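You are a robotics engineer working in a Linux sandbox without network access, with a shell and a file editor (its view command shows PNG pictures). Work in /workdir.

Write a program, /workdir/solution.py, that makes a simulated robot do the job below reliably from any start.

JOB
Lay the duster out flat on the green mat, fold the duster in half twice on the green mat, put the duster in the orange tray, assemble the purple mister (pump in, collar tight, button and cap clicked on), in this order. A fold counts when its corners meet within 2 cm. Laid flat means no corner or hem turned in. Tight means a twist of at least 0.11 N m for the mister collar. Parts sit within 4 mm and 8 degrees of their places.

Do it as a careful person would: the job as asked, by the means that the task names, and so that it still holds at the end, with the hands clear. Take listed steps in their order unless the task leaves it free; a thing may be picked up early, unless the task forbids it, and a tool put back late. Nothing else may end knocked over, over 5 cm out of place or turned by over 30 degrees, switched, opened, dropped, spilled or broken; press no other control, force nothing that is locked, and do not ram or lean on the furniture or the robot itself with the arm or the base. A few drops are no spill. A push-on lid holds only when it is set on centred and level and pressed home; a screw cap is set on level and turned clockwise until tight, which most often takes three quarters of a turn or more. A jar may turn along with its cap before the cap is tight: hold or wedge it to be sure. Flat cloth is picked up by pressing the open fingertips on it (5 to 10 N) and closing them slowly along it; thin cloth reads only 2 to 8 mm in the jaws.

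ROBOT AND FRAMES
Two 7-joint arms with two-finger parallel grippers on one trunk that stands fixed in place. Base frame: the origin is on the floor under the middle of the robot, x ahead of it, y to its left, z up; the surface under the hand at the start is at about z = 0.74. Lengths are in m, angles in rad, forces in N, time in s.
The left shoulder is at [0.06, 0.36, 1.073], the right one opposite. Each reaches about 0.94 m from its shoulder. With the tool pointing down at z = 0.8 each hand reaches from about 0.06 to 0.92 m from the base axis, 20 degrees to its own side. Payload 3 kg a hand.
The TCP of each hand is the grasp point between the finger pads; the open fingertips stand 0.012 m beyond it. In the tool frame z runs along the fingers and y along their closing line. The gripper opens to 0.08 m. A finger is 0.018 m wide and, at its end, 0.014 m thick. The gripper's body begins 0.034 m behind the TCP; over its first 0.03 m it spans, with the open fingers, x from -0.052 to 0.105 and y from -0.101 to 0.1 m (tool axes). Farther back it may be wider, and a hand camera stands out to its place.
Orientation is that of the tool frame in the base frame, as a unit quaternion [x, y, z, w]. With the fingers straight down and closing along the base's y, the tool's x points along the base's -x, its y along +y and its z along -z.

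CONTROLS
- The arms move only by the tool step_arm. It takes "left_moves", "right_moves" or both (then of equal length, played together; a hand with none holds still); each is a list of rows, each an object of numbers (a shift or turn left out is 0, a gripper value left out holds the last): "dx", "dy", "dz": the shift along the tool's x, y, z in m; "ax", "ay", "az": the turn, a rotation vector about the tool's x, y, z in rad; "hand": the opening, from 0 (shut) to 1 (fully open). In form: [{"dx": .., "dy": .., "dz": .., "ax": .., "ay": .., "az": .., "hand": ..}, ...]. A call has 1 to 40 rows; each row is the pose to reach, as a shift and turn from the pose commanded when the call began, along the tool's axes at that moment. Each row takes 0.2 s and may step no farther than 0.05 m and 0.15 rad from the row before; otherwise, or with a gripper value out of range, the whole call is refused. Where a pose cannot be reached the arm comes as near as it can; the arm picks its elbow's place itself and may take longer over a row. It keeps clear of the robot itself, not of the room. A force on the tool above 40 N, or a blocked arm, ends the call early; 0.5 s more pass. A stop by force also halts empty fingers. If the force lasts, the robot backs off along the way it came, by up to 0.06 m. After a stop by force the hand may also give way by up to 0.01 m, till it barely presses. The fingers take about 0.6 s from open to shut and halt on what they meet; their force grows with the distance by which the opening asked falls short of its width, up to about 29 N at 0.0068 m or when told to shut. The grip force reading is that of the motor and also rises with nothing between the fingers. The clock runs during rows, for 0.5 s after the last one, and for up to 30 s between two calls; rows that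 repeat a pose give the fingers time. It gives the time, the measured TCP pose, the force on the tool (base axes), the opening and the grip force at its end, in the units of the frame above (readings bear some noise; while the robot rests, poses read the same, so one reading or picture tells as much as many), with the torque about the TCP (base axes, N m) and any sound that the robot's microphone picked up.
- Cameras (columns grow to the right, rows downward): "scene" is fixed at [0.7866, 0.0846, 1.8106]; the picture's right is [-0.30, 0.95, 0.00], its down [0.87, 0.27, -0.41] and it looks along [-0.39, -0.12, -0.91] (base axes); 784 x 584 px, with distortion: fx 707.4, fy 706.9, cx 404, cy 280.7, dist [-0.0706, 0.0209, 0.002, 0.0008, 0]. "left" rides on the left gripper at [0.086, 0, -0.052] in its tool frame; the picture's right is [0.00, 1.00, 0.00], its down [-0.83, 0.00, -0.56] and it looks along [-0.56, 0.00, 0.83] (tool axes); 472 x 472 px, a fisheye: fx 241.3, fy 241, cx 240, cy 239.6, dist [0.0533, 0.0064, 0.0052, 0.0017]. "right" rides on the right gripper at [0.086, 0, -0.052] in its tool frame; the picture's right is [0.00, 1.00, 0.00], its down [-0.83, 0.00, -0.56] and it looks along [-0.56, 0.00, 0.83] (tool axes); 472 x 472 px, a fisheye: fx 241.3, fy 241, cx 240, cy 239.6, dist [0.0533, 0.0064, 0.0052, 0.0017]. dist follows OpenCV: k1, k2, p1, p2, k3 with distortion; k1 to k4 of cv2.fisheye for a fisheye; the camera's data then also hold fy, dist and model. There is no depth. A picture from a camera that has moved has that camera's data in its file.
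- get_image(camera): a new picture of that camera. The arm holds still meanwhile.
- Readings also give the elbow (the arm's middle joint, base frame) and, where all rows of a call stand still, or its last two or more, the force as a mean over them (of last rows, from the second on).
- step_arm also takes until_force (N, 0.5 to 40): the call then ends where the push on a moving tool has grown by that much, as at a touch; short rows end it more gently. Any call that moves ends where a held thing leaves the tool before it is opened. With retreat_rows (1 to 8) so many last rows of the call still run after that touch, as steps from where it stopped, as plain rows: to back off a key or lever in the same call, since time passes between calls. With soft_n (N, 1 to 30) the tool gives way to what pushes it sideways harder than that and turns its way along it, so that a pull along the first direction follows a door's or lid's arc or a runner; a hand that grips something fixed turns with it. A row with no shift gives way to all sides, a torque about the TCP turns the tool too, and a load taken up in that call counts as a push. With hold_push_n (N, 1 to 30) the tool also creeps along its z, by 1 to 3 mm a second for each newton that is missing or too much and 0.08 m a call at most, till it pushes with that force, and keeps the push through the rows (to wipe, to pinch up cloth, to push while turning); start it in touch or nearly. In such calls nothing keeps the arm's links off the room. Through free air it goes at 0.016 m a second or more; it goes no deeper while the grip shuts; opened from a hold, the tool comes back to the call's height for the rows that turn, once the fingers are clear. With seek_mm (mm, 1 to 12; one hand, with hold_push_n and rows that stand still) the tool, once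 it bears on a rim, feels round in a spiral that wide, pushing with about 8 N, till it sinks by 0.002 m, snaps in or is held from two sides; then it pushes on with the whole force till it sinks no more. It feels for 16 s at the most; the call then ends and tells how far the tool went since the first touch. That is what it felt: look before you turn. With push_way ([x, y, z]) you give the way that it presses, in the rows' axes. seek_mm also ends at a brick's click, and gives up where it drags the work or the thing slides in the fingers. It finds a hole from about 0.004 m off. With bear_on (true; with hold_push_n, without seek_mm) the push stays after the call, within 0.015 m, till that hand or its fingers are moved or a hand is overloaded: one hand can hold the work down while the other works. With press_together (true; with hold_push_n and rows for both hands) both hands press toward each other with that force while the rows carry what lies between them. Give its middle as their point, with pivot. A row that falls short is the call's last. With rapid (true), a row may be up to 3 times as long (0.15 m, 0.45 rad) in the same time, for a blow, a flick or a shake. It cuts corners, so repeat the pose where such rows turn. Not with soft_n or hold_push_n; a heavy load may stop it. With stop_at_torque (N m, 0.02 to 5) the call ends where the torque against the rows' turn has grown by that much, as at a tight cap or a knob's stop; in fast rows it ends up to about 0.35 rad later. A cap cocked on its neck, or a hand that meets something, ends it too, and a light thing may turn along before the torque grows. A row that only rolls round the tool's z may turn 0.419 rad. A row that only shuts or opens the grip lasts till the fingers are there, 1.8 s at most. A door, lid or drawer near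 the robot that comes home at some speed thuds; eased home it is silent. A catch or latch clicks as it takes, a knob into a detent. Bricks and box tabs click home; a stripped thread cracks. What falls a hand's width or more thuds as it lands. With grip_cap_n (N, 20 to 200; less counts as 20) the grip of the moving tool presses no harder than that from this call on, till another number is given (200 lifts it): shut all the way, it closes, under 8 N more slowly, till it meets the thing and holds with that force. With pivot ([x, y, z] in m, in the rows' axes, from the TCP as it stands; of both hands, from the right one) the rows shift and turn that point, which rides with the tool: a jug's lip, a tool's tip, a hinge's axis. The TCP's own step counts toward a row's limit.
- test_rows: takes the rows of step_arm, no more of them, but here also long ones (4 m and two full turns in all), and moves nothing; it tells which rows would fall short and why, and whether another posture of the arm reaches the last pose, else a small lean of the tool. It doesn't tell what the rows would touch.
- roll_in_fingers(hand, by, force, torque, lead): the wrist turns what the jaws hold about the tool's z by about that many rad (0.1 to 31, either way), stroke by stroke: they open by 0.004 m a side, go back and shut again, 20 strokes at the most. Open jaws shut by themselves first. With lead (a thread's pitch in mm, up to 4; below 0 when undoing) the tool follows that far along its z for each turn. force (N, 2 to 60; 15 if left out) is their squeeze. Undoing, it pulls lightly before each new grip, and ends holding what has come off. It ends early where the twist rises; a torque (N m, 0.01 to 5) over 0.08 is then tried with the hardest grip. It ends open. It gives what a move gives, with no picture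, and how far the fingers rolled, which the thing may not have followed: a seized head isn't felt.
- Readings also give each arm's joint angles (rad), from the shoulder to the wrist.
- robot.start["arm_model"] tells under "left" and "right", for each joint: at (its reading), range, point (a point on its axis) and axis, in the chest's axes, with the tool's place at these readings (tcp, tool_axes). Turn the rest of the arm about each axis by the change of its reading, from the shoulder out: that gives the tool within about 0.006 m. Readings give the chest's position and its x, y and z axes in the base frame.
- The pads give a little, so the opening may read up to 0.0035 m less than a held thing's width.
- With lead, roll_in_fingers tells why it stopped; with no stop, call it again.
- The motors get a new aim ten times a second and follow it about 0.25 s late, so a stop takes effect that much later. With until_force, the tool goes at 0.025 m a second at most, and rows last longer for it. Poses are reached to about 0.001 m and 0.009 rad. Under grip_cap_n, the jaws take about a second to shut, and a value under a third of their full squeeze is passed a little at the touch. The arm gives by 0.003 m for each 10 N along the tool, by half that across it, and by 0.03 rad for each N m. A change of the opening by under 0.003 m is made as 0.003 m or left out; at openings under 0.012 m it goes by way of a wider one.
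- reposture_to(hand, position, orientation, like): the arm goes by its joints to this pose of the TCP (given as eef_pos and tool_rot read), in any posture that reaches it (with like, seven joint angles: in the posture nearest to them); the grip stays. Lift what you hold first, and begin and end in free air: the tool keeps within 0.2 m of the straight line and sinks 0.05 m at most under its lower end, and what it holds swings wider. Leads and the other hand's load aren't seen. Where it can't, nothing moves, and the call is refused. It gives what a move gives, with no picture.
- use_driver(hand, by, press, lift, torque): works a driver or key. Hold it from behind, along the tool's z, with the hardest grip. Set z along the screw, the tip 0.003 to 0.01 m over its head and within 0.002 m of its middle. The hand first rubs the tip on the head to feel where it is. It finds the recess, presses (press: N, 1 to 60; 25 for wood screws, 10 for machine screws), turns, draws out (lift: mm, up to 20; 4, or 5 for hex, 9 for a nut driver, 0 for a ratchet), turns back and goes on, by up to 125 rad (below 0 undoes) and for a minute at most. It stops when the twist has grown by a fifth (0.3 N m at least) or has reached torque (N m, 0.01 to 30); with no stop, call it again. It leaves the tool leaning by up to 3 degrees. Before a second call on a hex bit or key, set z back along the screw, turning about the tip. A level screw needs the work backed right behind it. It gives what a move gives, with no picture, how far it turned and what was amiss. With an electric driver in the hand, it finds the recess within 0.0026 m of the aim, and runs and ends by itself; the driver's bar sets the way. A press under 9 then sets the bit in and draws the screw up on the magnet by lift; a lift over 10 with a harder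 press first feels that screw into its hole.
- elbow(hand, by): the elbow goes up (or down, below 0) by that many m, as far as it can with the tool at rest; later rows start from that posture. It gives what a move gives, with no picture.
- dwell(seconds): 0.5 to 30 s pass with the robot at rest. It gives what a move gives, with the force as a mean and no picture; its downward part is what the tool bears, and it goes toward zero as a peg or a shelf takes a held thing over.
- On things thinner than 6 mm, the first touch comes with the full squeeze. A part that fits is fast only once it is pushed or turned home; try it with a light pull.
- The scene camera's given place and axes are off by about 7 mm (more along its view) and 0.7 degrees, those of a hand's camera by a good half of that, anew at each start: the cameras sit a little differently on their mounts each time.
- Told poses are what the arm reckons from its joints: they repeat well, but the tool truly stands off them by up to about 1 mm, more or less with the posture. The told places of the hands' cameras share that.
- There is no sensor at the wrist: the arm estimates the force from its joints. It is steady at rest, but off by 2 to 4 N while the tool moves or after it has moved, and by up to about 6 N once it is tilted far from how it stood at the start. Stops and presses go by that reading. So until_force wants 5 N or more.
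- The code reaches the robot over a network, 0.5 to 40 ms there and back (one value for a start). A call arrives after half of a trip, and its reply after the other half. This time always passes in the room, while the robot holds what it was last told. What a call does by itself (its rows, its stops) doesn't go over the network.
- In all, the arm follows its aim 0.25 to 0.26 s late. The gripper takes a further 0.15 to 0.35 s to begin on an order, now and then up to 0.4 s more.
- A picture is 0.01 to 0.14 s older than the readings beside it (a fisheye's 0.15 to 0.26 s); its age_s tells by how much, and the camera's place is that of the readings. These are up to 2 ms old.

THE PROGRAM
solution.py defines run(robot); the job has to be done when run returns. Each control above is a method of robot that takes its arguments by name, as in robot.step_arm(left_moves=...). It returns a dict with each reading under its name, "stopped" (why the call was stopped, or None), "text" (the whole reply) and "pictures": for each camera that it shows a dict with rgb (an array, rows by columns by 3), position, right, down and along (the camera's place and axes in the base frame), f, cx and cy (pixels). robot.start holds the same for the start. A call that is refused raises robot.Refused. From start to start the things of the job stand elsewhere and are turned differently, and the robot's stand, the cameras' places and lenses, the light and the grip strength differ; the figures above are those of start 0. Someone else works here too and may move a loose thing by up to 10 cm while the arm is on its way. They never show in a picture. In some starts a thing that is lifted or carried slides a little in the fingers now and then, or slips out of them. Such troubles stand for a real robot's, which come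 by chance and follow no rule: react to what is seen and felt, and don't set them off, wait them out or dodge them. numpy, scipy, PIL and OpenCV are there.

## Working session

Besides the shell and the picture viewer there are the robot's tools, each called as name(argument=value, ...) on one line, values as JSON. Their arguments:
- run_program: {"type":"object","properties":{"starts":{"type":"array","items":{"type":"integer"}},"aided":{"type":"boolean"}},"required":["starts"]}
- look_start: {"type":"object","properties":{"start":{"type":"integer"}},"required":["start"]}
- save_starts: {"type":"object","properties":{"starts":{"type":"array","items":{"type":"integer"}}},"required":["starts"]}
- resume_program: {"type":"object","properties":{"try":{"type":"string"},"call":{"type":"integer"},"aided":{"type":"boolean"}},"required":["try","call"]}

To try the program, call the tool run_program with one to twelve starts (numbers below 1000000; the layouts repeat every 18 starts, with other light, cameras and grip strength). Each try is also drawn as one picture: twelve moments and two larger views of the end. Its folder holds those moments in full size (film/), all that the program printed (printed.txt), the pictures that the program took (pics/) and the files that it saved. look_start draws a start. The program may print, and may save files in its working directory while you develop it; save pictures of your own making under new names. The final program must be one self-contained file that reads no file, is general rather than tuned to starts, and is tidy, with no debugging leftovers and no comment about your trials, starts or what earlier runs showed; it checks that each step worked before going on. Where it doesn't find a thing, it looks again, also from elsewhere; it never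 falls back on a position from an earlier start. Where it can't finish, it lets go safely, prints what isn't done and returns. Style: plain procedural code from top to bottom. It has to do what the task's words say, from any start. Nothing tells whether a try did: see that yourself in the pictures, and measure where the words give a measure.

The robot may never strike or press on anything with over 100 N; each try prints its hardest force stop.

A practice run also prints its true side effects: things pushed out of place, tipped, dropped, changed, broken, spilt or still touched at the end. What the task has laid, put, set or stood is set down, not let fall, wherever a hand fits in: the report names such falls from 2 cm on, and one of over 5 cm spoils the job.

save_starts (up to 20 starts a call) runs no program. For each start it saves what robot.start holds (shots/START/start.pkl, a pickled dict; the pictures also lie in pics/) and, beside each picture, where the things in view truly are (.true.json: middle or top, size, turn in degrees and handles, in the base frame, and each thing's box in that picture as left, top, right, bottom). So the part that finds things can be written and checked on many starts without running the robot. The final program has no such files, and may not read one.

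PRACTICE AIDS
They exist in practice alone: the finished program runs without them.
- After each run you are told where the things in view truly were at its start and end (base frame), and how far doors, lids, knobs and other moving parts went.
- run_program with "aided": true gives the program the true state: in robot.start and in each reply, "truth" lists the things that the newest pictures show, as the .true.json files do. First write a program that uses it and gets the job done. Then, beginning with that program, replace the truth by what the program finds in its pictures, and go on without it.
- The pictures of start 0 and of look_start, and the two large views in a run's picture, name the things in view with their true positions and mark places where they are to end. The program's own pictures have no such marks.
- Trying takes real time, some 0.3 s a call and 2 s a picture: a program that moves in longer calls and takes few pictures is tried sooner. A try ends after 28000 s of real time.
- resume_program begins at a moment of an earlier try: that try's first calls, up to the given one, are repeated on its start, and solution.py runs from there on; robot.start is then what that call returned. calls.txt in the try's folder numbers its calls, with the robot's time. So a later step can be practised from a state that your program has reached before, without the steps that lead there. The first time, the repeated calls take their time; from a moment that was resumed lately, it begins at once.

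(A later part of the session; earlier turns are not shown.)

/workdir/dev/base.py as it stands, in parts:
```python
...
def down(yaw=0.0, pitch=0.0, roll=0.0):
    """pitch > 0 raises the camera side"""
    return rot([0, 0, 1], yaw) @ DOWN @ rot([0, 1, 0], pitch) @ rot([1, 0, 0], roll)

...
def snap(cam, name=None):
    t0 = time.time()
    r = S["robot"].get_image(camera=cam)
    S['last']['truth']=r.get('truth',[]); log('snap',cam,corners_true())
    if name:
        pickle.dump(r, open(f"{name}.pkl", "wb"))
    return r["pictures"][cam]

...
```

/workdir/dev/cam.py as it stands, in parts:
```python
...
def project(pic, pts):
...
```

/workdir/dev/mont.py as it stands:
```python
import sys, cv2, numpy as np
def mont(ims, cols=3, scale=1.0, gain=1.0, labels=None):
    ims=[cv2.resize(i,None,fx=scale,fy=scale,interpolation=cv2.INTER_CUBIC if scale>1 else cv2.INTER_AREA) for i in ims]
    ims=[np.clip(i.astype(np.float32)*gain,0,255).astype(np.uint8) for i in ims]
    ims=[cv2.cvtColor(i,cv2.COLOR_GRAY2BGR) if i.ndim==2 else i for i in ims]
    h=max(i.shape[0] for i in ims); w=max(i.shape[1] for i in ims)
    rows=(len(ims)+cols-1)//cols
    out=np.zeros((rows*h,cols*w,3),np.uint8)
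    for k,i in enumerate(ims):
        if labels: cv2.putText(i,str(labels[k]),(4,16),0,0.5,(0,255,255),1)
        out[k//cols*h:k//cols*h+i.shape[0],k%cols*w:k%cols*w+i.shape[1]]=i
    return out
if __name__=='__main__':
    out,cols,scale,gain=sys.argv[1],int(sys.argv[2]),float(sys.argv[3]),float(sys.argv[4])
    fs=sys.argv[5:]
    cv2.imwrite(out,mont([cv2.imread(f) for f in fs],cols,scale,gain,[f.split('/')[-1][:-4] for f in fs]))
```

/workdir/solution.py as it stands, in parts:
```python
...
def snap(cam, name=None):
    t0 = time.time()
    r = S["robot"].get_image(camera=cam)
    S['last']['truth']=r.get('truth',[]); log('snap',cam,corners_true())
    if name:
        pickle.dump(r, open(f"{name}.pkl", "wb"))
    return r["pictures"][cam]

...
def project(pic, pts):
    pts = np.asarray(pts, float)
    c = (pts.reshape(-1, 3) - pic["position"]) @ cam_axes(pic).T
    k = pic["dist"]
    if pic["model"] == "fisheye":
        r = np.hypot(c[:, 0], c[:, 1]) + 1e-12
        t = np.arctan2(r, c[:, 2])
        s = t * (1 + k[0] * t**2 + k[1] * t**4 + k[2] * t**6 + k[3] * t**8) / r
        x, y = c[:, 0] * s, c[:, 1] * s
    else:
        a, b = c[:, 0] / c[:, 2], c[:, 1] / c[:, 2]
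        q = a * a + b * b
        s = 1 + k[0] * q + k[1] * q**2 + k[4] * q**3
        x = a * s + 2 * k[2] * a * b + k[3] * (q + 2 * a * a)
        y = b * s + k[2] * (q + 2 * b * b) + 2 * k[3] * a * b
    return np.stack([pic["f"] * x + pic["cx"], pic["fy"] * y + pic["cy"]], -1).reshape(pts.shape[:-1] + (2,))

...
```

View /workdir/v/a.png

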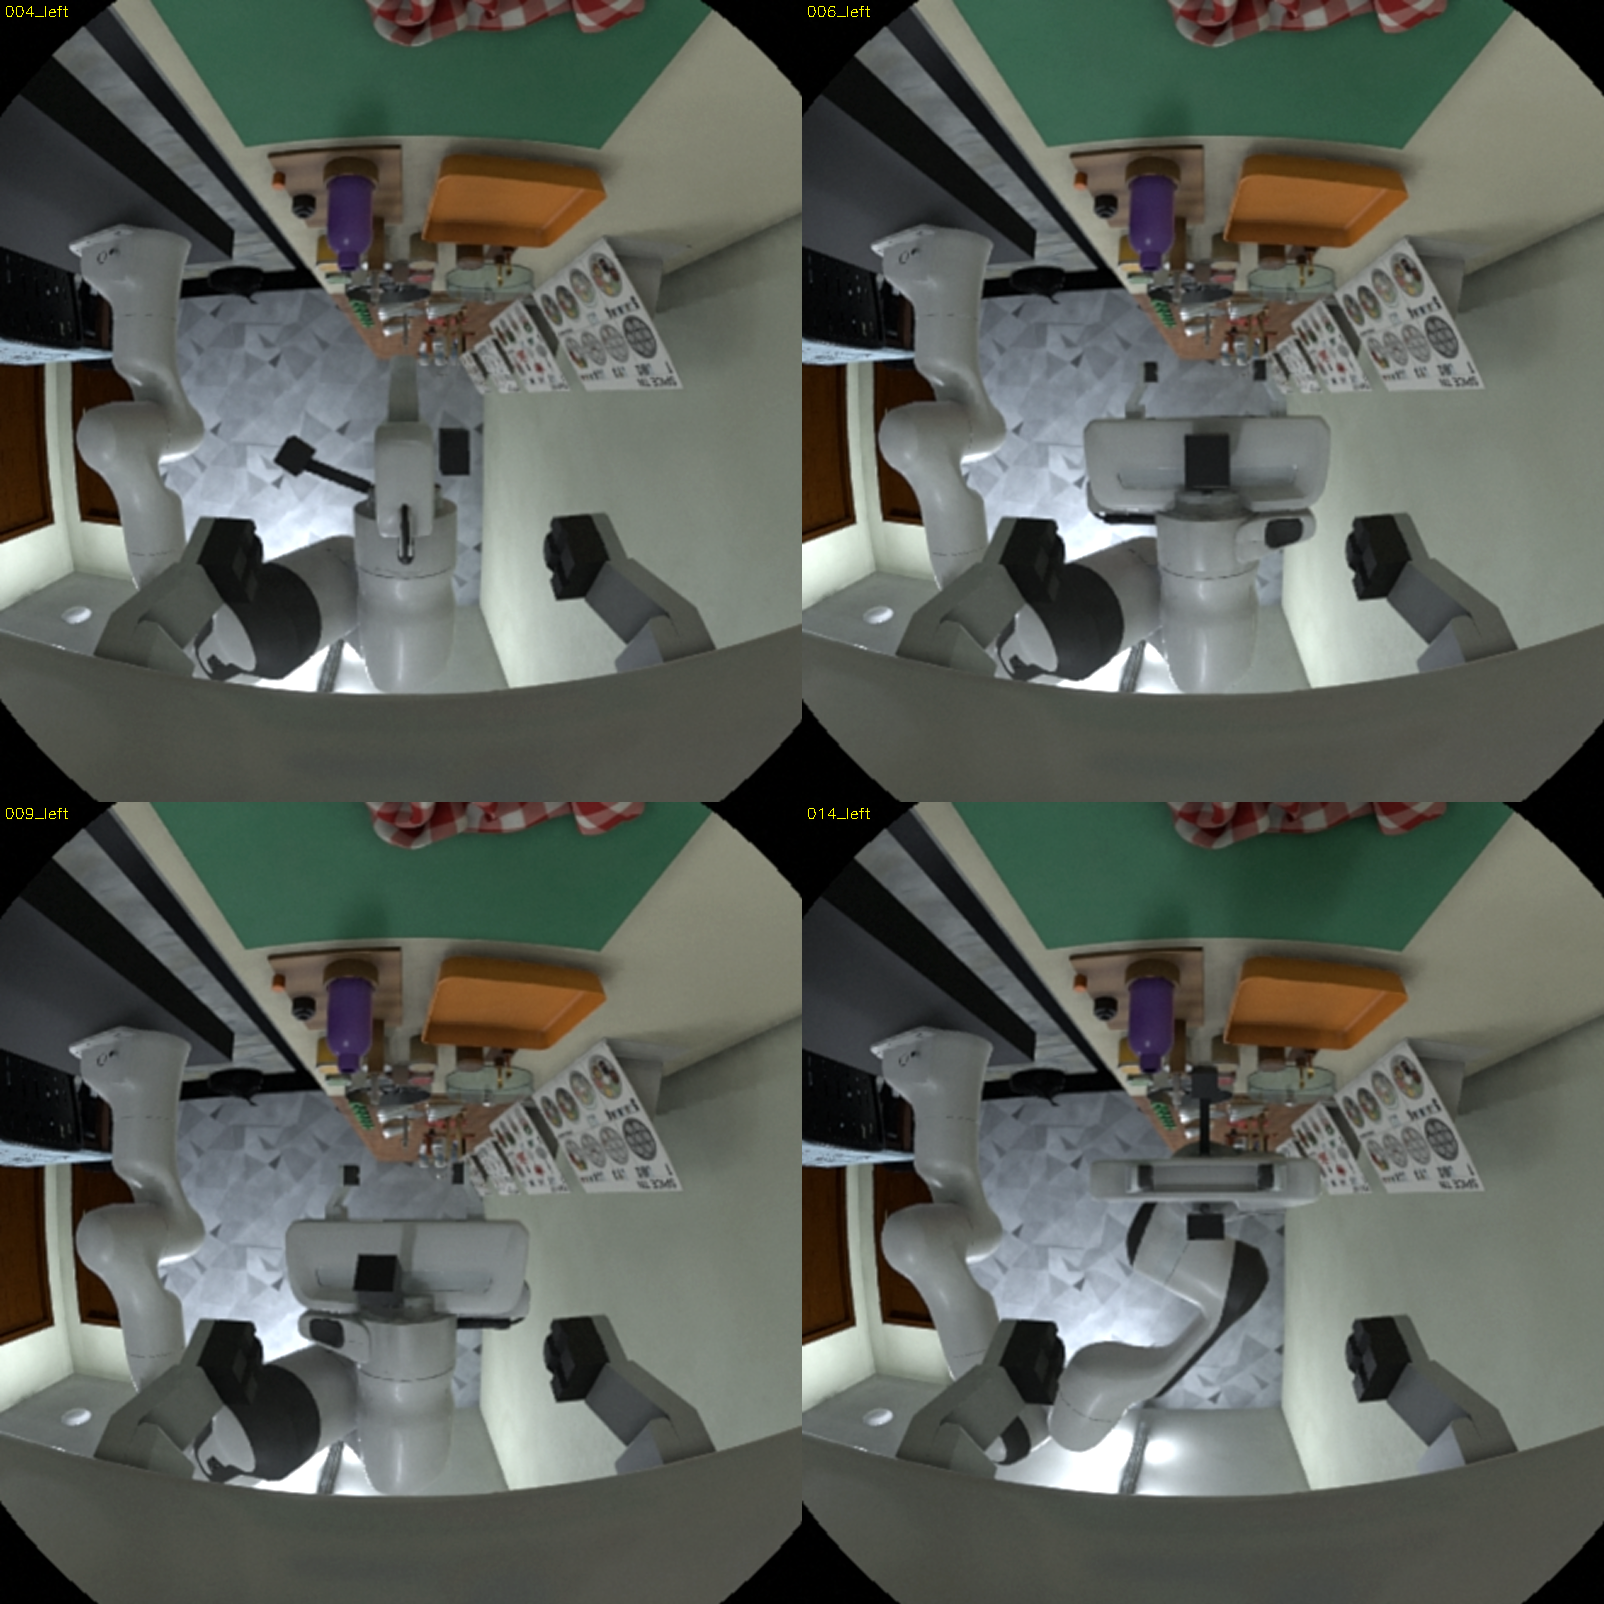

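```bash
cd /workdir; cat > dev/t1.py <<'EOF'
import sys; sys.path.insert(0,'dev')
exec(open('dev/base.py').read()); exec(open('dev/cam.py').read())
from mont import mont
ims=[]
for n,ax in (('h1',(0,2)),('h2',(1,2)),('h3',(1,2)),('h4',(1,0))):
    r=pickle.load(open(f'runs/007_start0/{n}.pkl','rb')); pic=r['pictures']['left']
    if n=='h1': print(r.keys())
    P={'h1':([0.5,-0.08,1.0],down(0)),'h2':([0.5,-0.08,1.0],down(np.pi/2)),'h3':([0.5,-0.08,1.0],down(-1.4)),'h4':([0.5,-0.05,1.0],down(np.pi/2,-np.pi/2))}[n]
    g=np.arange(-0.16,0.14,0.0005)
    A,B=np.meshgrid(g,g); Q=np.zeros(A.shape+(3,)); Q[...,ax[0]]=A; Q[...,ax[1]]=B
    if n=='h4': Q[...,2]=-0.04
    if n=='h2': Q[...,0]=-0.03
    if n=='h3': Q[...,0]=0.09
    uv=project(pic,Q@P[1].T+P[0]).astype(np.float32)
    im=cv2.remap(pic['rgb'],uv[...,0],uv[...,1],cv2.INTER_CUBIC)[...,::-1].copy()
    im=np.clip(im*1.4,0,255).astype(np.uint8)
    for v in range(-160,140,20):
        k=(v+160)*2
        im[k,::4]=(0,255,255); im[::4,k]=(0,255,255); cv2.putText(im,str(v),(k,595),0,0.35,(0,0,255)); cv2.putText(im,str(v),(0,k),0,0.35,(0,0,255))
    ims.append(im)
cv2.imwrite('v/a.png',mont(ims,2,1.15))
EOF
python3 dev/t1.py
```

```text
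dict_keys(['stopped', 'text', 'taken', 'pictures'])
```

View /workdir/v/a.png

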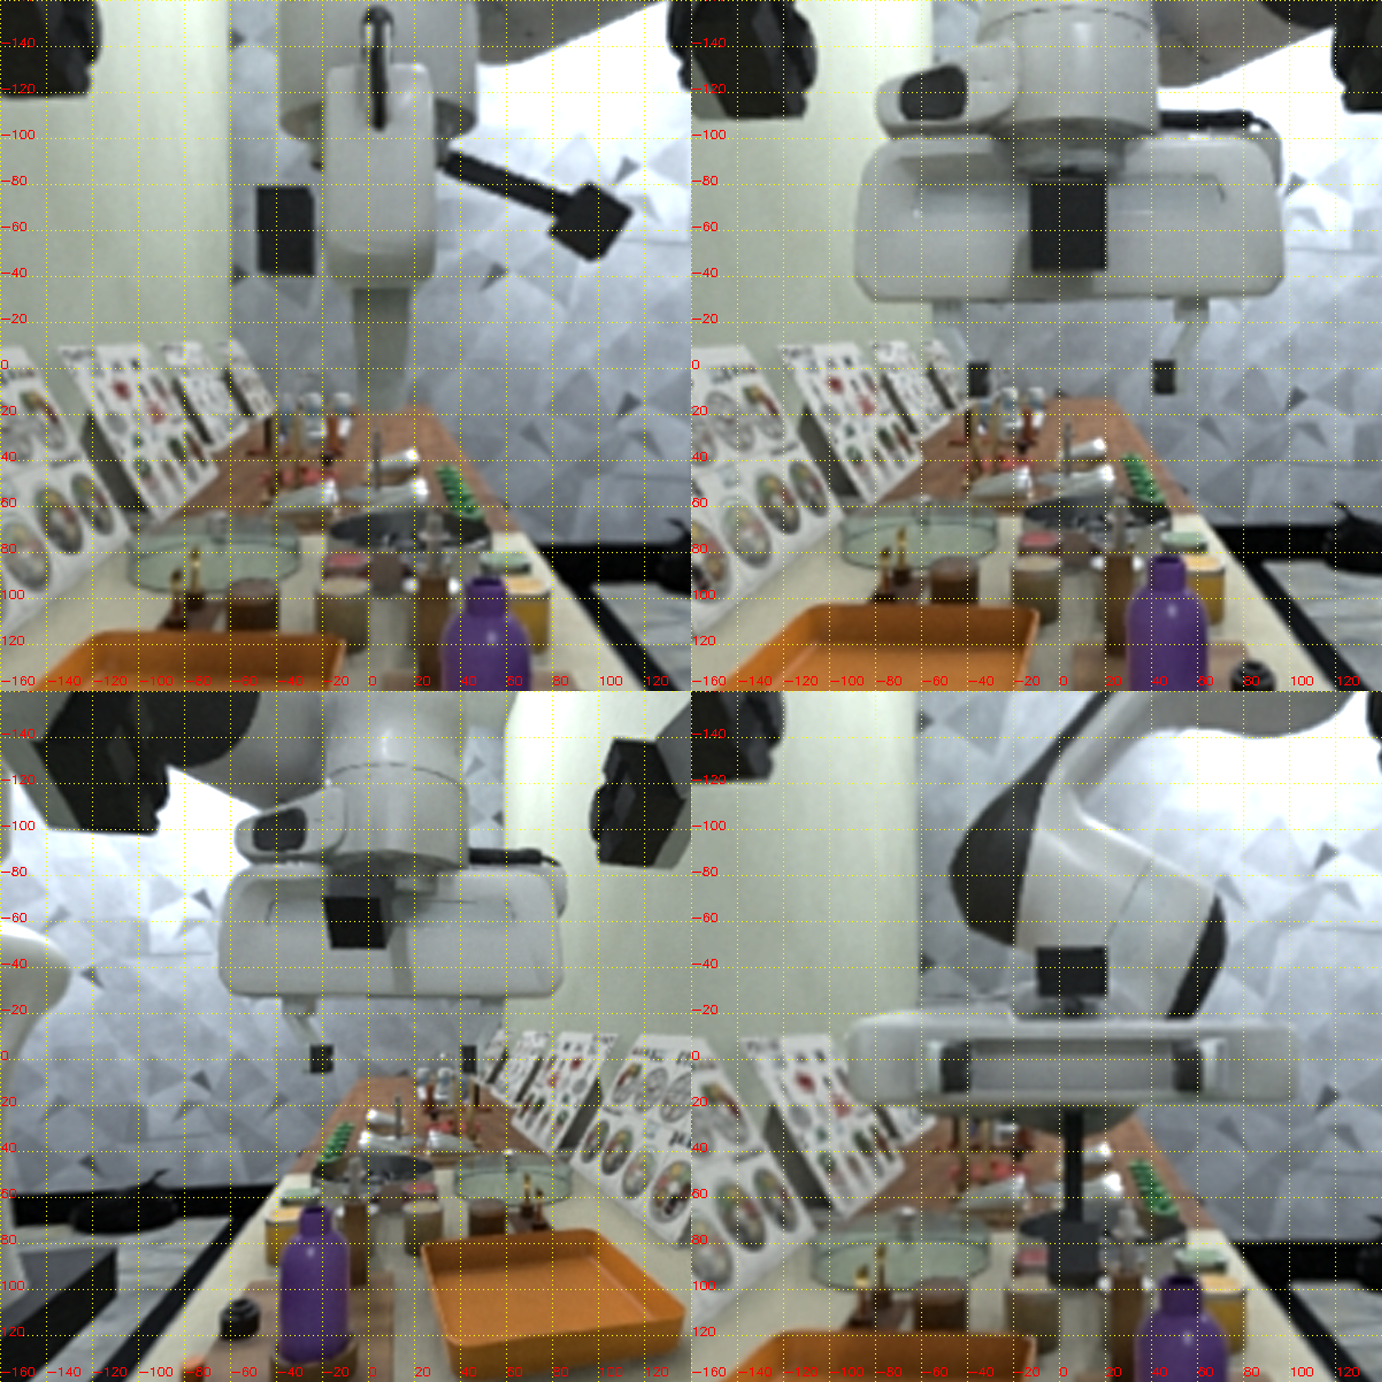

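```bash
mkdir -p /workdir/src; cd /workdir
cat > src/10_motion.py <<'EOF'
import cv2
import numpy as np
from scipy import ndimage
from scipy.optimize import least_squares
from scipy.spatial.transform import Rotation

cv2.setNumThreads(1)

TABLE = 0.74
TIP = 0.012                     # the fingertips stand this far beyond the TCP
FULL_OPEN = 0.08
HANDS = ("left", "right")
SIDE = {"left": 1.0, "right": -1.0}
SHOULDER = {"left": np.array([0.06, 0.36, 1.073]), "right": np.array([0.06, -0.36, 1.073])}
DOWN = np.diag([-1.0, 1.0, -1.0])
UP = np.array([0.0, 0.0, 1.0])

now = {}                        # the robot, its latest readings and what has been measured so far


# ---------------------------------------------------------------- poses
# A pose is [x, y, z, yaw, lean_x, lean_y]: the tool points down, is turned by yaw about the vertical
# (its camera then lies toward yaw + pi) and is leaned by a level rotation vector.

def unit(v):
    v = np.asarray(v, float)
    return v / (np.linalg.norm(v) + 1e-12)


def heading(angle):
    return np.array([np.cos(angle), np.sin(angle)])


def bearing(v):
    return float(np.arctan2(v[1], v[0]))


def wrap(angle):
    return (angle + np.pi) % (2 * np.pi) - np.pi


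def turned(vector):
    return Rotation.from_rotvec(vector).as_matrix()


def pose(xy, z, yaw, pitch=0.0, roll=0.0):
    """A positive pitch raises the hand's camera."""
    lean = pitch * heading(yaw + np.pi / 2) - roll * heading(yaw)
    return np.array([xy[0], xy[1], z, yaw, lean[0], lean[1]])


def shifted(q, by):
    return q + np.r_[by, np.zeros(6 - len(by))]


def axes(q):
    return turned([q[4], q[5], 0.0]) @ turned([0.0, 0.0, q[3]]) @ DOWN


def middle_yaw(hand, q):
    """The yaw at which the last joint is in the middle of its range."""
    wrist = q[:3] - 0.207 * axes(q)[:, 2]
    return bearing(wrist - SHOULDER[hand]) - SIDE[hand] * 0.785


def unwound(hand, q):
    """The same pose with the yaw counted so that the wrist can turn to it."""
    middle = middle_yaw(hand, q)
    return np.r_[q[:3], middle + wrap(q[3] - middle), q[4:]]


def pose_of(hand, point, matrix):
    swing = np.cross(-UP, matrix[:, 2])
    lean = unit(swing) * np.arctan2(np.linalg.norm(swing), -matrix[2, 2])
    upright = turned(-lean) @ matrix @ DOWN
    return unwound(hand, np.r_[point, bearing(upright[:, 0]), lean[:2]])


def tool(hand):
    return pose_of(hand, np.array(now[hand + "_eef_pos"]), Rotation.from_quat(now[hand + "_tool_rot"]).as_matrix())


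def stretch(hand, q):
    """The distance from the shoulder to the wrist."""
    along = axes(q)[:, 2]
    back = SHOULDER[hand] - (q[:3] - 0.207 * along)
    return float(np.linalg.norm(back - 0.088 * unit(back - along * (back @ along))))


def can_reach(hand, q):
    return 0.24 < stretch(hand, q) < 0.705 and abs(wrap(q[3] - middle_yaw(hand, q))) < 2.65


def leaned_to_reach(hand, q):
    """The pose, with the fingers leaning outward as far as the arm needs to get there."""
    out = unit((q[:3] - SHOULDER[hand])[:2])
    for lean in np.arange(0.0, 1.1, 0.02):
        trial = shifted(q, [0, 0, 0, 0, lean * out[1], -lean * out[0]])
        if stretch(hand, trial) < 0.69:
            break
    return trial


# ---------------------------------------------------------------- moving

def order(control, **arguments):
    started = time.time()  #dev
    reply = getattr(now["robot"], control)(**arguments)
    now.update({name: value for name, value in reply.items() if name != "pictures"})
    log_call(control, arguments, reply, started)  #dev
    return reply


def opening(hand):
    return now[hand + "_gripper_width"]


def row_to(start, goal, width=None):
    back = axes(start).T
    change = np.r_[back @ (goal[:3] - start[:3]), Rotation.from_matrix(back @ axes(goal)).as_rotvec()]
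    row = dict(zip(("dx", "dy", "dz", "ax", "ay", "az"), map(float, change)))
    if width is not None:
        row["hand"] = float(np.clip(width / FULL_OPEN, 0.0, 1.0))
    return row


def follow(paths, step=0.08, turn=0.3, widths=None, rest=0, **options):
    """Move the hands together through their lists of poses. Returns why they were stopped, or None."""
    widths = widths or {}
    last = {hand: tool(hand) for hand in paths}
    track = []
    for goals in zip(*paths.values()):
        goals = dict(zip(paths, goals))
        count = max(max(np.linalg.norm((goals[h] - last[h])[:3]) / step, np.linalg.norm((goals[h] - last[h])[3:]) / turn)
                    for h in paths)
        count = max(1, int(np.ceil(count - 0.02)))
        track += [{h: last[h] + (goals[h] - last[h]) * (i + 1) / count for h in paths} for i in range(count)]
        last = goals
    track += [last] * rest
    if step > 0.048 or turn > 0.145:
        options["rapid"] = True
    while track:
        start = {hand: tool(hand) for hand in paths}
        count = 1
        while count < min(40, len(track)) and all(np.linalg.norm((track[count][h] - start[h])[3:]) < 3.0 for h in paths):
            count += 1
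        rows = {h + "_moves": [row_to(start[h], goals[h], widths.get(h)) for goals in track[:count]] for h in paths}
        track = track[count:]
        if order("step_arm", **rows, **options)["stopped"]:
            return now["stopped"]
    return None


def move(hand, *goals, width=None, **options):
    return follow({hand: list(goals)}, widths={hand: width}, **options)


def creep(hand, *goals, step=0.03, **options):
    return move(hand, *goals, step=step, turn=0.14, **options)


def set_jaws(widths, rows=1, **options):
    moves = {hand + "_moves": [{"hand": float(np.clip(width / FULL_OPEN, 0.0, 1.0))}] * rows for hand, width in widths.items()}
    return order("step_arm", **moves, **options)


def route(hand, goal, height):
    """Up to a safe height, across, and down to the goal."""
    start = tool(hand)
    goal = unwound(hand, goal)
    over = [np.r_[q[:2], max(q[2], height), q[3:]] for q in (start, goal)]
    return [leaned_to_reach(hand, q) if q[2] > p[2] + 0.02 else q for q, p in zip(over, (start, goal))] + [goal]


def travel(goals, height=0.95, **options):
    return follow({hand: route(hand, goal, height) for hand, goal in goals.items()}, **options)


def parking(hand):
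    return pose([0.40, SIDE[hand] * 0.42 + now.get("mat", [0.0, 0.1])[1]], 1.08, 0.0)


EOF
cat > src/20_camera.py <<'EOF'
# ---------------------------------------------------------------- cameras

def picture(camera):
    shot = dict(order("get_image", camera=camera)["pictures"][camera], camera=camera)
    if camera in HANDS:
        shot["opening"] = opening(camera)
        shot["tool"] = tool(camera)
    keep_picture(shot)  #dev
    return shot


def viewpoint(shot, mount=None):
    """The camera's place and its axes (as rows), with the measured error of its mount taken out."""
    if mount is None:
        mount = now.get("mount", {}).get(shot["camera"], np.zeros(6))
    u, _, v = np.linalg.svd(np.array([shot["right"], shot["down"], shot["along"]], float))
    return shot["position"] + mount[:3] @ u @ v, turned(mount[3:]) @ u @ v


def fisheye_angle(angle, k):
    square = angle * angle
    return angle * (1 + square * (k[0] + square * (k[1] + square * (k[2] + square * k[3]))))


def project(shot, points, mount=None):
    place, rows = viewpoint(shot, mount)
    local = (np.asarray(points, float) - place) @ rows.T
    radius = np.hypot(local[..., 0], local[..., 1]) + 1e-12
    scale = fisheye_angle(np.arctan2(radius, local[..., 2]), shot["dist"]) / radius
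    return np.stack([shot["f"] * scale * local[..., 0] + shot["cx"], shot["fy"] * scale * local[..., 1] + shot["cy"]], -1)


def rays(shot, pixels, mount=None):
    flat = (np.asarray(pixels, float) - [shot["cx"], shot["cy"]]) / [shot["f"], shot["fy"]]
    radius = np.linalg.norm(flat, axis=-1) + 1e-12
    table = np.linspace(0.0, 1.6, 400)
    angle = np.interp(radius, fisheye_angle(table, shot["dist"]), table)
    local = np.concatenate([flat * (np.sin(angle) / radius)[..., None], np.cos(angle)[..., None]], -1)
    return local @ viewpoint(shot, mount)[1]


def on_level(shot, pixels, z, mount=None):
    place, way = viewpoint(shot, mount)[0], rays(shot, pixels, mount)
    return place + way * ((z - place[2]) / np.minimum(way[..., 2], -1e-3))[..., None]


def in_sight(shot, pixels):
    """Which pixels lie inside the lens's circle and are not covered by the hand's own body or fingers."""
    x, y = (pixels[..., 0] - shot["cx"]), (pixels[..., 1] - shot["cy"])
    size = shot["rgb"].shape
    inside = (np.abs(pixels - [size[1] / 2, size[0] / 2]) < np.array([size[1], size[0]]) / 2 - 3).all(-1)
    x, y = x / shot["f"], y / shot["fy"]
    gap = 8.6 * shot["opening"] / 2
    finger = (y > 0.21) & (np.abs(x) > gap - 0.06) & (np.abs(x) < gap + 0.22 + 0.85 * (y - 0.21))
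    return inside & (np.hypot(x, y) < 1.12) & (y < 0.62 - 0.16 * x * x) & ~finger


def sample(image, pixels):
    flat = np.asarray(pixels, np.float32).reshape(-1, pixels.shape[-2], 2)
    values = cv2.remap(image, flat[..., 0], flat[..., 1], cv2.INTER_LINEAR, borderMode=cv2.BORDER_REPLICATE)
    return values.reshape(pixels.shape[:-1] + image.shape[2:])


def top_view(shot, centre, half, z, cell=0.001):
    """The picture laid out on a level: rows run along x and columns along y."""
    line = np.arange(-half + cell / 2, half, cell)
    x, y = np.meshgrid(centre[0] + line, centre[1] + line, indexing="ij")
    pixels = project(shot, np.stack([x, y, np.full_like(x, z)], -1))
    return {"rgb": sample(shot["rgb"].astype(np.float32), pixels), "seen": in_sight(shot, pixels),
            "origin": np.array([x[0, 0], y[0, 0]]), "cell": cell}


def to_world(view, cells):
    """From (column, row) of a top view to (x, y)."""
    return view["origin"] + np.asarray(cells, float)[..., ::-1] * view["cell"]


def to_cells(view, points):
    return ((np.asarray(points, float)[..., :2] - view["origin"]) / view["cell"])[..., ::-1]


def tints(rgb, blur=1.0):
    """Redness and blueness against green, and brightness, all as logarithms."""
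    logs = np.log(cv2.GaussianBlur(rgb.astype(np.float32), (0, 0), blur) + 4.0)
    return logs[..., 0] - logs[..., 1], logs[..., 2] - logs[..., 1], logs.mean(-1)


def disc(radius):
    return cv2.getStructuringElement(cv2.MORPH_ELLIPSE, (2 * radius + 1, 2 * radius + 1))


def opened(mask, radius):
    return cv2.morphologyEx(mask.astype(np.uint8), cv2.MORPH_OPEN, disc(radius)) > 0


def closed(mask, radius):
    return cv2.morphologyEx(mask.astype(np.uint8), cv2.MORPH_CLOSE, disc(radius)) > 0


def grown(mask, radius):
    return cv2.dilate(mask.astype(np.uint8), disc(radius)) > 0


def patches(mask, least=1):
    """The connected parts of a mask, the largest first."""
    count, labels, stats, _ = cv2.connectedComponentsWithStats(mask.astype(np.uint8))
    ranked = sorted(range(1, count), key=lambda i: -stats[i, cv2.CC_STAT_AREA])
    return [labels == i for i in ranked[:12] if stats[i, cv2.CC_STAT_AREA] >= least]


def outline(mask):
    found = cv2.findContours(mask.astype(np.uint8), cv2.RETR_EXTERNAL, cv2.CHAIN_APPROX_NONE)[0]
    return max(found, key=len)[:, 0].astype(np.float32)


def view_pose(hand, xy, height, yaw=0.0, pitch=0.35, ahead=0.0):
    """The pose that puts the hand's camera at this height, over xy or so far short of it."""
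    q = pose(np.asarray(xy)[:2] - ahead * heading(yaw), height, yaw, pitch)
    return leaned_to_reach(hand, shifted(q, -axes(q) @ [0.086, 0.0, -0.052]))


def look_from(hand, q, height=0.95):
    travel({hand: q}, height, widths={hand: FULL_OPEN}, rest=2)
    return picture(hand)


EOF
cat > src/30_mat.py <<'EOF'
# ---------------------------------------------------------------- the mat, and the cameras' mounts
# The mat is [x, y, yaw, half its side].

MAT_TOP = TABLE + 0.003
MAT_HALF = 0.195


def rough_mat(shots):
    green = None
    for shot in shots:
        view = top_view(shot, [0.6, 0.1], 0.6, MAT_TOP, 0.004)
        red, blue, _ = tints(view["rgb"])
        mask = opened((red < -0.35) & (blue < 0.02) & (blue > red) & view["seen"], 2)
        green = mask if green is None else green | mask
    for patch in patches(green, 2000):
        box = to_world(view, cv2.boxPoints(cv2.minAreaRect(outline(patch))))
        sides = np.linalg.norm(box - np.roll(box, 1, 0), axis=1)
        if np.abs(sides - 2 * MAT_HALF).max() < 0.05:
            return np.r_[box.mean(0), wrap(4 * bearing(box[1] - box[0])) / 4, MAT_HALF]
    return None


def mat_edge_pixels(shot, mat, mount, reach):
    """Where green gives way to the table in the picture: a list of pixels for each side of the mat."""
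    found = []
    steps = np.linspace(-reach, reach, int(4 * reach) + 1)
    image = shot["rgb"].astype(np.float32)
    for side in range(4):
        out = heading(mat[2] + side * np.pi / 2)
        line = mat[:2] + mat[3] * out + np.outer(np.linspace(-0.17, 0.17, 50), [-out[1], out[0]])
        middle, beyond, beside = (project(shot, np.c_[line + by, np.full(len(line), MAT_TOP)], mount)
                                  for by in (0.0, 0.002 * out, 0.002 * np.array([-out[1], out[0]])))
        along = (beside - middle) / np.linalg.norm(beside - middle, axis=1, keepdims=True)
        across = along[:, ::-1] * [1, -1]
        across *= np.sign((across * (beyond - middle)).sum(1))[:, None]
        probes = middle[:, None] + steps[None, :, None] * across[:, None]
        colours = sum(sample(image, probes + k * along[:, None]) for k in (-1.5, 0.0, 1.5)) / 3
        inner, outer = colours[:, :3].mean(1) + 4, colours[:, -3:].mean(1) + 4
        share = ((colours + 4 - inner[:, None]) * (outer - inner)[:, None]).sum(2) / (((outer - inner) ** 2).sum(1)[:, None] + 1)
        good = in_sight(shot, probes).all(1) & (inner[:, 0] < 0.75 * inner[:, 1]) & (outer[:, 0] > 1.5 * inner[:, 0])
        good &= (np.abs(np.log(outer[:, 0] / outer[:, 1])) < 0.2) & (np.abs(np.diff(share > 0.5, axis=1)).sum(1) == 1)
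        pixels = []
        for i in np.flatnonzero(good):
            k = int(np.argmax(share[i] > 0.5))
            pixels.append(middle[i] + across[i] * np.interp(0.5, share[i, k - 1:k + 1], steps[k - 1:k + 1]) if k else middle[i])
        found.append(np.reshape(pixels, (-1, 2)))
    return found


def fit_mat_and_mounts(shots, mat):
    """The mat's edges, seen from several poses, tell where it lies and how each camera truly sits on its hand."""
    def mount_of(values, shot):
        return values[4:10] if shot["camera"] == "left" else values[10:16]

    def misses(values):
        parts = [values[4:] / np.tile([0.004] * 3 + [0.007] * 3, 2), [(values[3] - MAT_HALF) / 0.001]]
        for shot, sides in zip(shots, edges):
            for side, pixels in enumerate(sides):
                if len(pixels):
                    out = heading(values[2] + side * np.pi / 2)
                    outside = (shot["position"][:2] - mat[:2]) @ out > MAT_HALF
                    points = on_level(shot, pixels, TABLE if outside else MAT_TOP, mount_of(values, shot))
                    sight = points - shot["position"]
                    slant = np.hypot(sight[:, :2] @ out, sight[:, 2]) / np.abs(sight[:, 2])
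                    parts.append(((points[:, :2] - values[:2]) @ out - values[3]) / (0.003 * slant * np.linalg.norm(sight, axis=1)))
        return np.concatenate(parts)

    values = np.r_[mat, np.zeros(12)]
    for reach in (18, 8, 4):
        edges = [mat_edge_pixels(shot, values[:4], mount_of(values, shot), reach) for shot in shots]
        fit = least_squares(misses, values, loss="soft_l1", x_scale=0.005, max_nfev=12)
        values = fit.x
    log("mat", values[:4].round(4), "mounts", values[4:10].round(4), values[10:].round(4), "points", [sum(map(len, e)) for e in edges], "rms", np.sqrt(np.mean(fit.fun ** 2)).round(2))  #dev
    now["mat"] = values[:4]
    now["mount"] = {"left": values[4:10], "right": values[10:]}


def find_mat(start):
    shots = [dict(start["pictures"][hand], camera=hand, opening=opening(hand)) for hand in HANDS]
    for spot in ([0.55, 0.12], [0.65, 0.25], [0.5, -0.05], None):
        mat = rough_mat(shots)
        if mat is not None or spot is None:
            break
        travel({"right": parking("right")})
        shots = [look_from("left", view_pose("left", spot, 1.2))]
    if mat is None:
        return False
    now["mat"] = mat
    shots = []
    for hand, other in (("right", "left"), ("left", "right")):
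        travel({other: parking(other)})
        near = mat[:2] + ([-0.08, -0.08] if hand == "right" else [-0.03, 0.0])
        for height, yaw, pitch in ((0.99, 2.6, 0.45), (1.12, 1.4, 0.1), (0.95, 0.7, 0.6), (1.15, 0.0, 0.3)):
            shots.append(look_from(hand, view_pose(hand, near, height, -SIDE[hand] * yaw, pitch)))
    fit_mat_and_mounts(shots, mat)
    return True


EOF
cat > dev/devhead.py <<'EOF'
import time, pickle, os, sys
def log(*a):
    with open('log.txt', 'a') as f: print(*a, file=f)
def truth(name):
    d = [x for x in now.get('truth', []) if x['name'] == name]
    return d[0] if d else None
def log_call(control, arguments, reply, started):
    now['calls'] = now.get('calls', 0) + 1
    if control == 'get_image':
        log(f"#{now['calls']} image {arguments['camera']} -> p{now.get('npic', 0) + 1:03d}"); return
    hs = [h for h in HANDS if h + '_moves' in arguments or arguments.get('hand') == h]
    opts = {k: v for k, v in arguments.items() if not k.endswith('_moves') and k != 'rapid'}
    n = max([len(v) for k, v in arguments.items() if k.endswith('_moves')] + [0])
    s = f"#{now['calls']} t={now['time']:.1f} ({time.time() - started:.0f}s) {control if control != 'step_arm' else ''} n{n} {opts or ''}"
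    for h in hs:
        s += f" {h[0].upper()} {np.round(tool(h)[:3], 4).tolist()} {np.round(tool(h)[3:], 2).tolist()} F{now[h + '_force']} w{opening(h)}"
    extra = [l for l in reply['text'].split('\n') if not l.startswith(('time', 'left_', 'right_', 'chest', 'left joints', 'right joints', 'truth'))]
    log(s, ('| ' + ' '.join(extra)[:260]) if extra else '')
def keep_picture(shot):
    now['npic'] = now.get('npic', 0) + 1
    pickle.dump(dict(shot, truth=now.get('truth'), mat=now.get('mat'), mount=now.get('mount'), call=now['calls']), open(f"p{now['npic']:03d}.pkl", 'wb'))
def begin(robot):
    now.clear(); now.update({k: v for k, v in robot.start.items() if k != 'pictures'}, robot=robot)
def start_number():
    return int(os.getcwd().split('start')[-1])
def restore(run, n):
    p = pickle.load(open(f'/workdir/runs/{run}/p{n:03d}.pkl', 'rb')); now['mat'] = p['mat']; now['mount'] = p['mount']
EOF
cat > dev/build.py <<'EOF'
import sys, glob, re
final = '--final' in sys.argv
extra = [a for a in sys.argv[1:] if not a.startswith('--')]
s = ''.join(open(f).read() for f in sorted(glob.glob('/workdir/src/*.py')))
if final:
    s = ''.join(l for l in s.splitlines(True) if not l.rstrip().endswith('#dev'))
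else:
    s = open('/workdir/dev/devhead.py').read() + s + ''.join(open(f).read() for f in extra)
s = s.rstrip() + '\n'
compile(s, 'solution.py', 'exec')
open('/workdir/solution.py', 'w').write(s)
print('built', len(s.splitlines()), 'lines')
EOF
cat > dev/off.py <<'EOF'
"""exec this for offline work"""
import sys, glob
sys.path.insert(0, '/workdir/dev')
exec(open('/workdir/dev/devhead.py').read() + ''.join(open(f).read() for f in sorted(glob.glob('/workdir/src/*.py'))))
from mont import mont
def log(*a): print(*a)
np.set_printoptions(suppress=True, linewidth=200)
def load(run, n):
    p = pickle.load(open(f'/workdir/runs/{run}/p{n:03d}.pkl', 'rb'))
    if p.get('mount'): now['mount'] = p['mount']
    if p.get('mat') is not None: now['mat'] = p['mat']
    now['truth'] = p.get('truth') or []
    return p
def bgr(rgb, gain=1.0): return np.ascontiguousarray(np.clip(rgb[..., ::-1] * float(gain), 0, 255).astype(np.uint8))
EOF
cat > dev/t2.py <<'EOF'
exec(open('/workdir/dev/off.py').read())
ims=[]
for i in range(18):
    d=pickle.load(open(f'shots/{i}/start.pkl','rb'))
    shots=[dict(d['pictures'][h],camera=h,opening=0.08) for h in HANDS]
    m=rough_mat(shots); print(i, None if m is None else m.round(3), d['pictures']['left']['f'], d['pictures']['left']['cx'],d['pictures']['left']['cy'], d['pictures']['left']['rgb'].shape,d['pictures']['left']['model'])
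    if i in (1,5,9,12):
      for s in shots:
        px=np.stack(np.meshgrid(np.arange(472),np.arange(472)),-1).astype(float)
        im=bgr(s['rgb'],1.3); im[~in_sight(s,px),0]=200; ims.append(im)
cv2.imwrite('v/a.png',mont(ims,4,0.7))
EOF
python3 dev/t2.py
```

```text
0 [0.526 0.058 0.    0.195] 241.3 240.0 239.6 (472, 472, 3) fisheye
1 [0.522 0.062 0.    0.195] 241.3 240.0 239.6 (472, 472, 3) fisheye
2 [0.574 0.114 0.    0.195] 241.3 240.0 239.6 (472, 472, 3) fisheye
3 [0.526 0.118 0.    0.195] 241.3 240.0 239.6 (472, 472, 3) fisheye
4 [0.524 0.166 0.    0.195] 241.3 240.0 239.6 (472, 472, 3) fisheye
5 [0.578 0.174 0.    0.195] 241.3 240.0 239.6 (472, 472, 3) fisheye
6 [0.474 0.064 0.    0.195] 241.3 240.0 239.6 (472, 472, 3) fisheye
7 [0.524 0.22  0.    0.195] 241.3 240.0 239.6 (472, 472, 3) fisheye
8 [0.52  0.12  0.    0.195] 241.3 240.0 239.6 (472, 472, 3) fisheye
9 [0.624 0.122 0.    0.195] 241.3 240.0 239.6 (472, 472, 3) fisheye
10 [0.622 0.16  0.    0.195] 241.3 240.0 239.6 (472, 472, 3) fisheye
11 [0.62  0.066 0.    0.195] 241.3 240.0 239.6 (472, 472, 3) fisheye
12 [0.576 0.162 0.    0.195] 241.3 240.0 239.6 (472, 472, 3) fisheye
13 [0.576 0.212 0.    0.195] 241.3 240.0 239.6 (472, 472, 3) fisheye
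14 [0.672 0.118 0.    0.195] 241.3 240.0 239.6 (472, 472, 3) fisheye
15 [0.566 0.018 0.    0.195] 241.3 240.0 239.6 (472, 472, 3) fisheye
16 [0.526 0.116 0.    0.195] 241.3 240.0 239.6 (472, 472, 3) fisheye
17 [0.672 0.166 0.    0.195] 241.3 240.0 239.6 (472, 472, 3) fisheye
```

View /workdir/v/a.png

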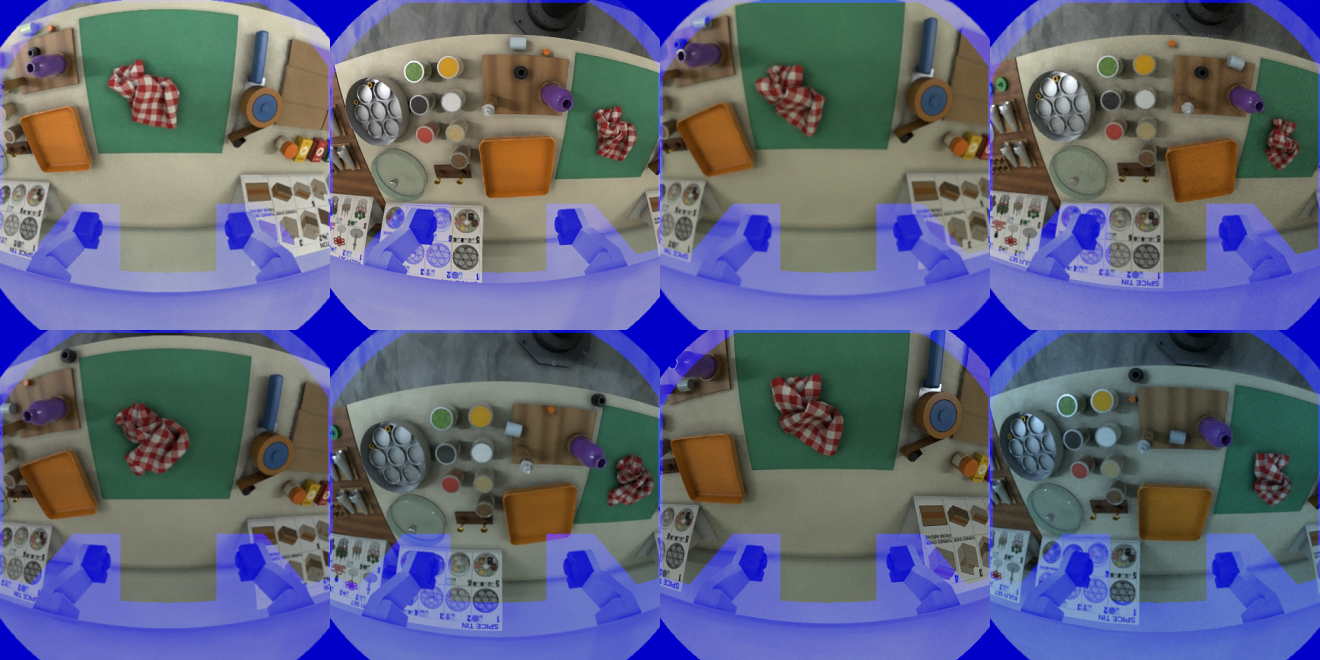

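```bash
cd /workdir; cat > src/40_cloth_see.py <<'EOF'
# ---------------------------------------------------------------- seeing the duster

def on_mat(points, margin=0.0):
    mat = now["mat"]
    offset = np.asarray(points)[..., :2] - mat[:2]
    return np.maximum(np.abs(offset @ heading(mat[2])), np.abs(offset @ heading(mat[2] + np.pi / 2))) < mat[3] - margin


def cell_places(view):
    return to_world(view, np.stack(np.meshgrid(*map(np.arange, view["seen"].shape[::-1])), -1))


def cloth_view(shot, centre=None, z=MAT_TOP + 0.002):
    """A top view with the duster's mask, or None where it isn't to be seen."""
    view = top_view(shot, now["mat"][:2] if centre is None else centre, 0.29, z)
    red, blue, light = tints(view["rgb"])
    mat = on_mat(cell_places(view), 0.004) & view["seen"]
    green = mat & (red < -0.35)
    bare = np.median(red[green]) if green.sum() > 500 else -0.65
    dyed = opened((red > 0.3) & (blue > -0.2) & (blue < 0.25) & view["seen"], 1)
    woven = closed(dyed, 14)
    mask = opened(np.where(mat, (red > 0.55 * bare) & (blue < 0.3) & grown(dyed, 24), woven), 2)
    found = [p for p in patches(mask, 3000) if (p & dyed).sum() > 0.35 * p.sum()]
    if not found:
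        return None
    view.update(mask=ndimage.binary_fill_holes(found[0]), red=red, light=light)
    return view


def cloth_tips(view, radius=30):
    """The pointed places of the outline: each with the way into the cloth and the share of cloth around it."""
    mask = view["mask"].astype(np.float32)
    kernel = disc(radius).astype(np.float32)
    offsets = np.arange(-radius, radius + 1, dtype=np.float32)
    rim = outline(view["mask"])
    at = rim[:, 1].astype(int), rim[:, 0].astype(int)
    share, along_x, along_y = (cv2.filter2D(mask, -1, k / kernel.sum(), borderType=cv2.BORDER_CONSTANT)[at]
                               for k in (kernel, kernel * offsets[:, None], kernel * offsets[None, :]))
    sharpest = (share == ndimage.minimum_filter1d(share, 41, mode="wrap")) & (share < 0.42)
    return [{"at": to_world(view, rim[i]), "inward": unit([along_x[i], along_y[i]]), "share": float(share[i])}
            for i in np.flatnonzero(sharpest)]


EOF
cat > dev/e6.py <<'EOF'
def mat_look():
    return cloth_view(look_from('left', view_pose('left', now['mat'][:2], 1.14, 0.0, 0.4)))

def best_yaw(hand, xy, yaw, prefer=None):
    qs=[unwound(hand, pose(xy, 0.76, yaw+k*np.pi)) for k in (0,1)]
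    return min(qs,key=lambda q: abs(q[3]-middle_yaw(hand,q)))[3]

def run(robot):
    begin(robot)
    find_mat(robot.start)
    k=start_number(); variant=k%3
    mat=now['mat']; b=mat[:2]+[-0.085,-0.256]
    travel({'left':parking('left')})
    for xy,h,yaw,pitch in ((b+[-0.04,-0.08],1.06,0,0.45),(b+[-0.1,0.0],1.02,-0.5,0.3),(b+[-0.08,-0.19],1.02,0.8,0.3),(b+[0.08,-0.07],1.02,2.8,0.3)):
        look_from('right', view_pose('right',xy,h,yaw,pitch))
    travel({'right':parking('right')})
    last=None
    for n in range(3):
        v=mat_look()
        tips=cloth_tips(v); c=cell_places(v)[v['mask']].mean(0)
        ref=c if last is None else last
        tips=[t for t in tips if stretch('left',pose(t['at']+0.028*t['inward'],0.757,0))<0.705]
        t=max(tips,key=lambda t: np.linalg.norm(t['at']-ref)-0.2*t['share'])
        xy=t['at']+0.028*t['inward']
        # final yaw so that the drag (towards +y) has the wanted relation
        drag=np.array([-0.3,0.95])
        yaw=best_yaw('left',xy,bearing(t['inward']))
        want={0:[np.pi/2,-np.pi/2],1:[0.0],2:[np.pi]}[variant]   # bearing(inward) - bearing(drag)
        ends=[unwound('left',pose(mat[:2],1.0,yaw+bearing(drag)+w-bearing(t['inward']))) for w in want]
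        yaw2=min(ends,key=lambda q: abs(q[3]-middle_yaw('left',q)))[3]
        log('PASS',n,'variant',variant,t,yaw,yaw2,truth('duster'))
        travel({'left':pose(xy,0.82,yaw)},0.9,widths={'left':0.03})
        creep('left',pose(xy,0.762,yaw))
        if n==0:
            order('step_arm',left_moves=[{'hand':0.375},{'hand':0.0}],hold_push_n=7)
        elif n==1:
            creep('left',pose(xy,0.75,yaw),until_force=5)
            z=tool('left')[2]
            creep('left',pose(xy,z-0.0015,yaw))
            set_jaws({'left':0.0})
        else:
            order('step_arm',left_moves=[{'hand':0.375}],hold_push_n=7)
            set_jaws({'left':0.0})
        end=mat[:2]+[-0.13,0.175]; st=end-0.36*drag
        move('left',pose(xy,0.85,yaw),leaned_to_reach('left',pose((xy+mat[:2])/2,1.1,yaw)),leaned_to_reach('left',pose(st,1.14,yaw2)))
        log('HANG',opening('left'),truth('duster'))
        arc=[leaned_to_reach('left',pose(st+drag*0.36*np.sin(a),0.765+0.375*np.cos(a),yaw2)) for a in np.linspace(0.15,np.pi/2,10)]
        move('left',*arc)
        set_jaws({'left':0.05})
        move('left',pose(end,0.86,yaw2))
        last=end
    mat_look()
EOF
python3 dev/build.py dev/e6.py
```

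```text
built 528 lines
```

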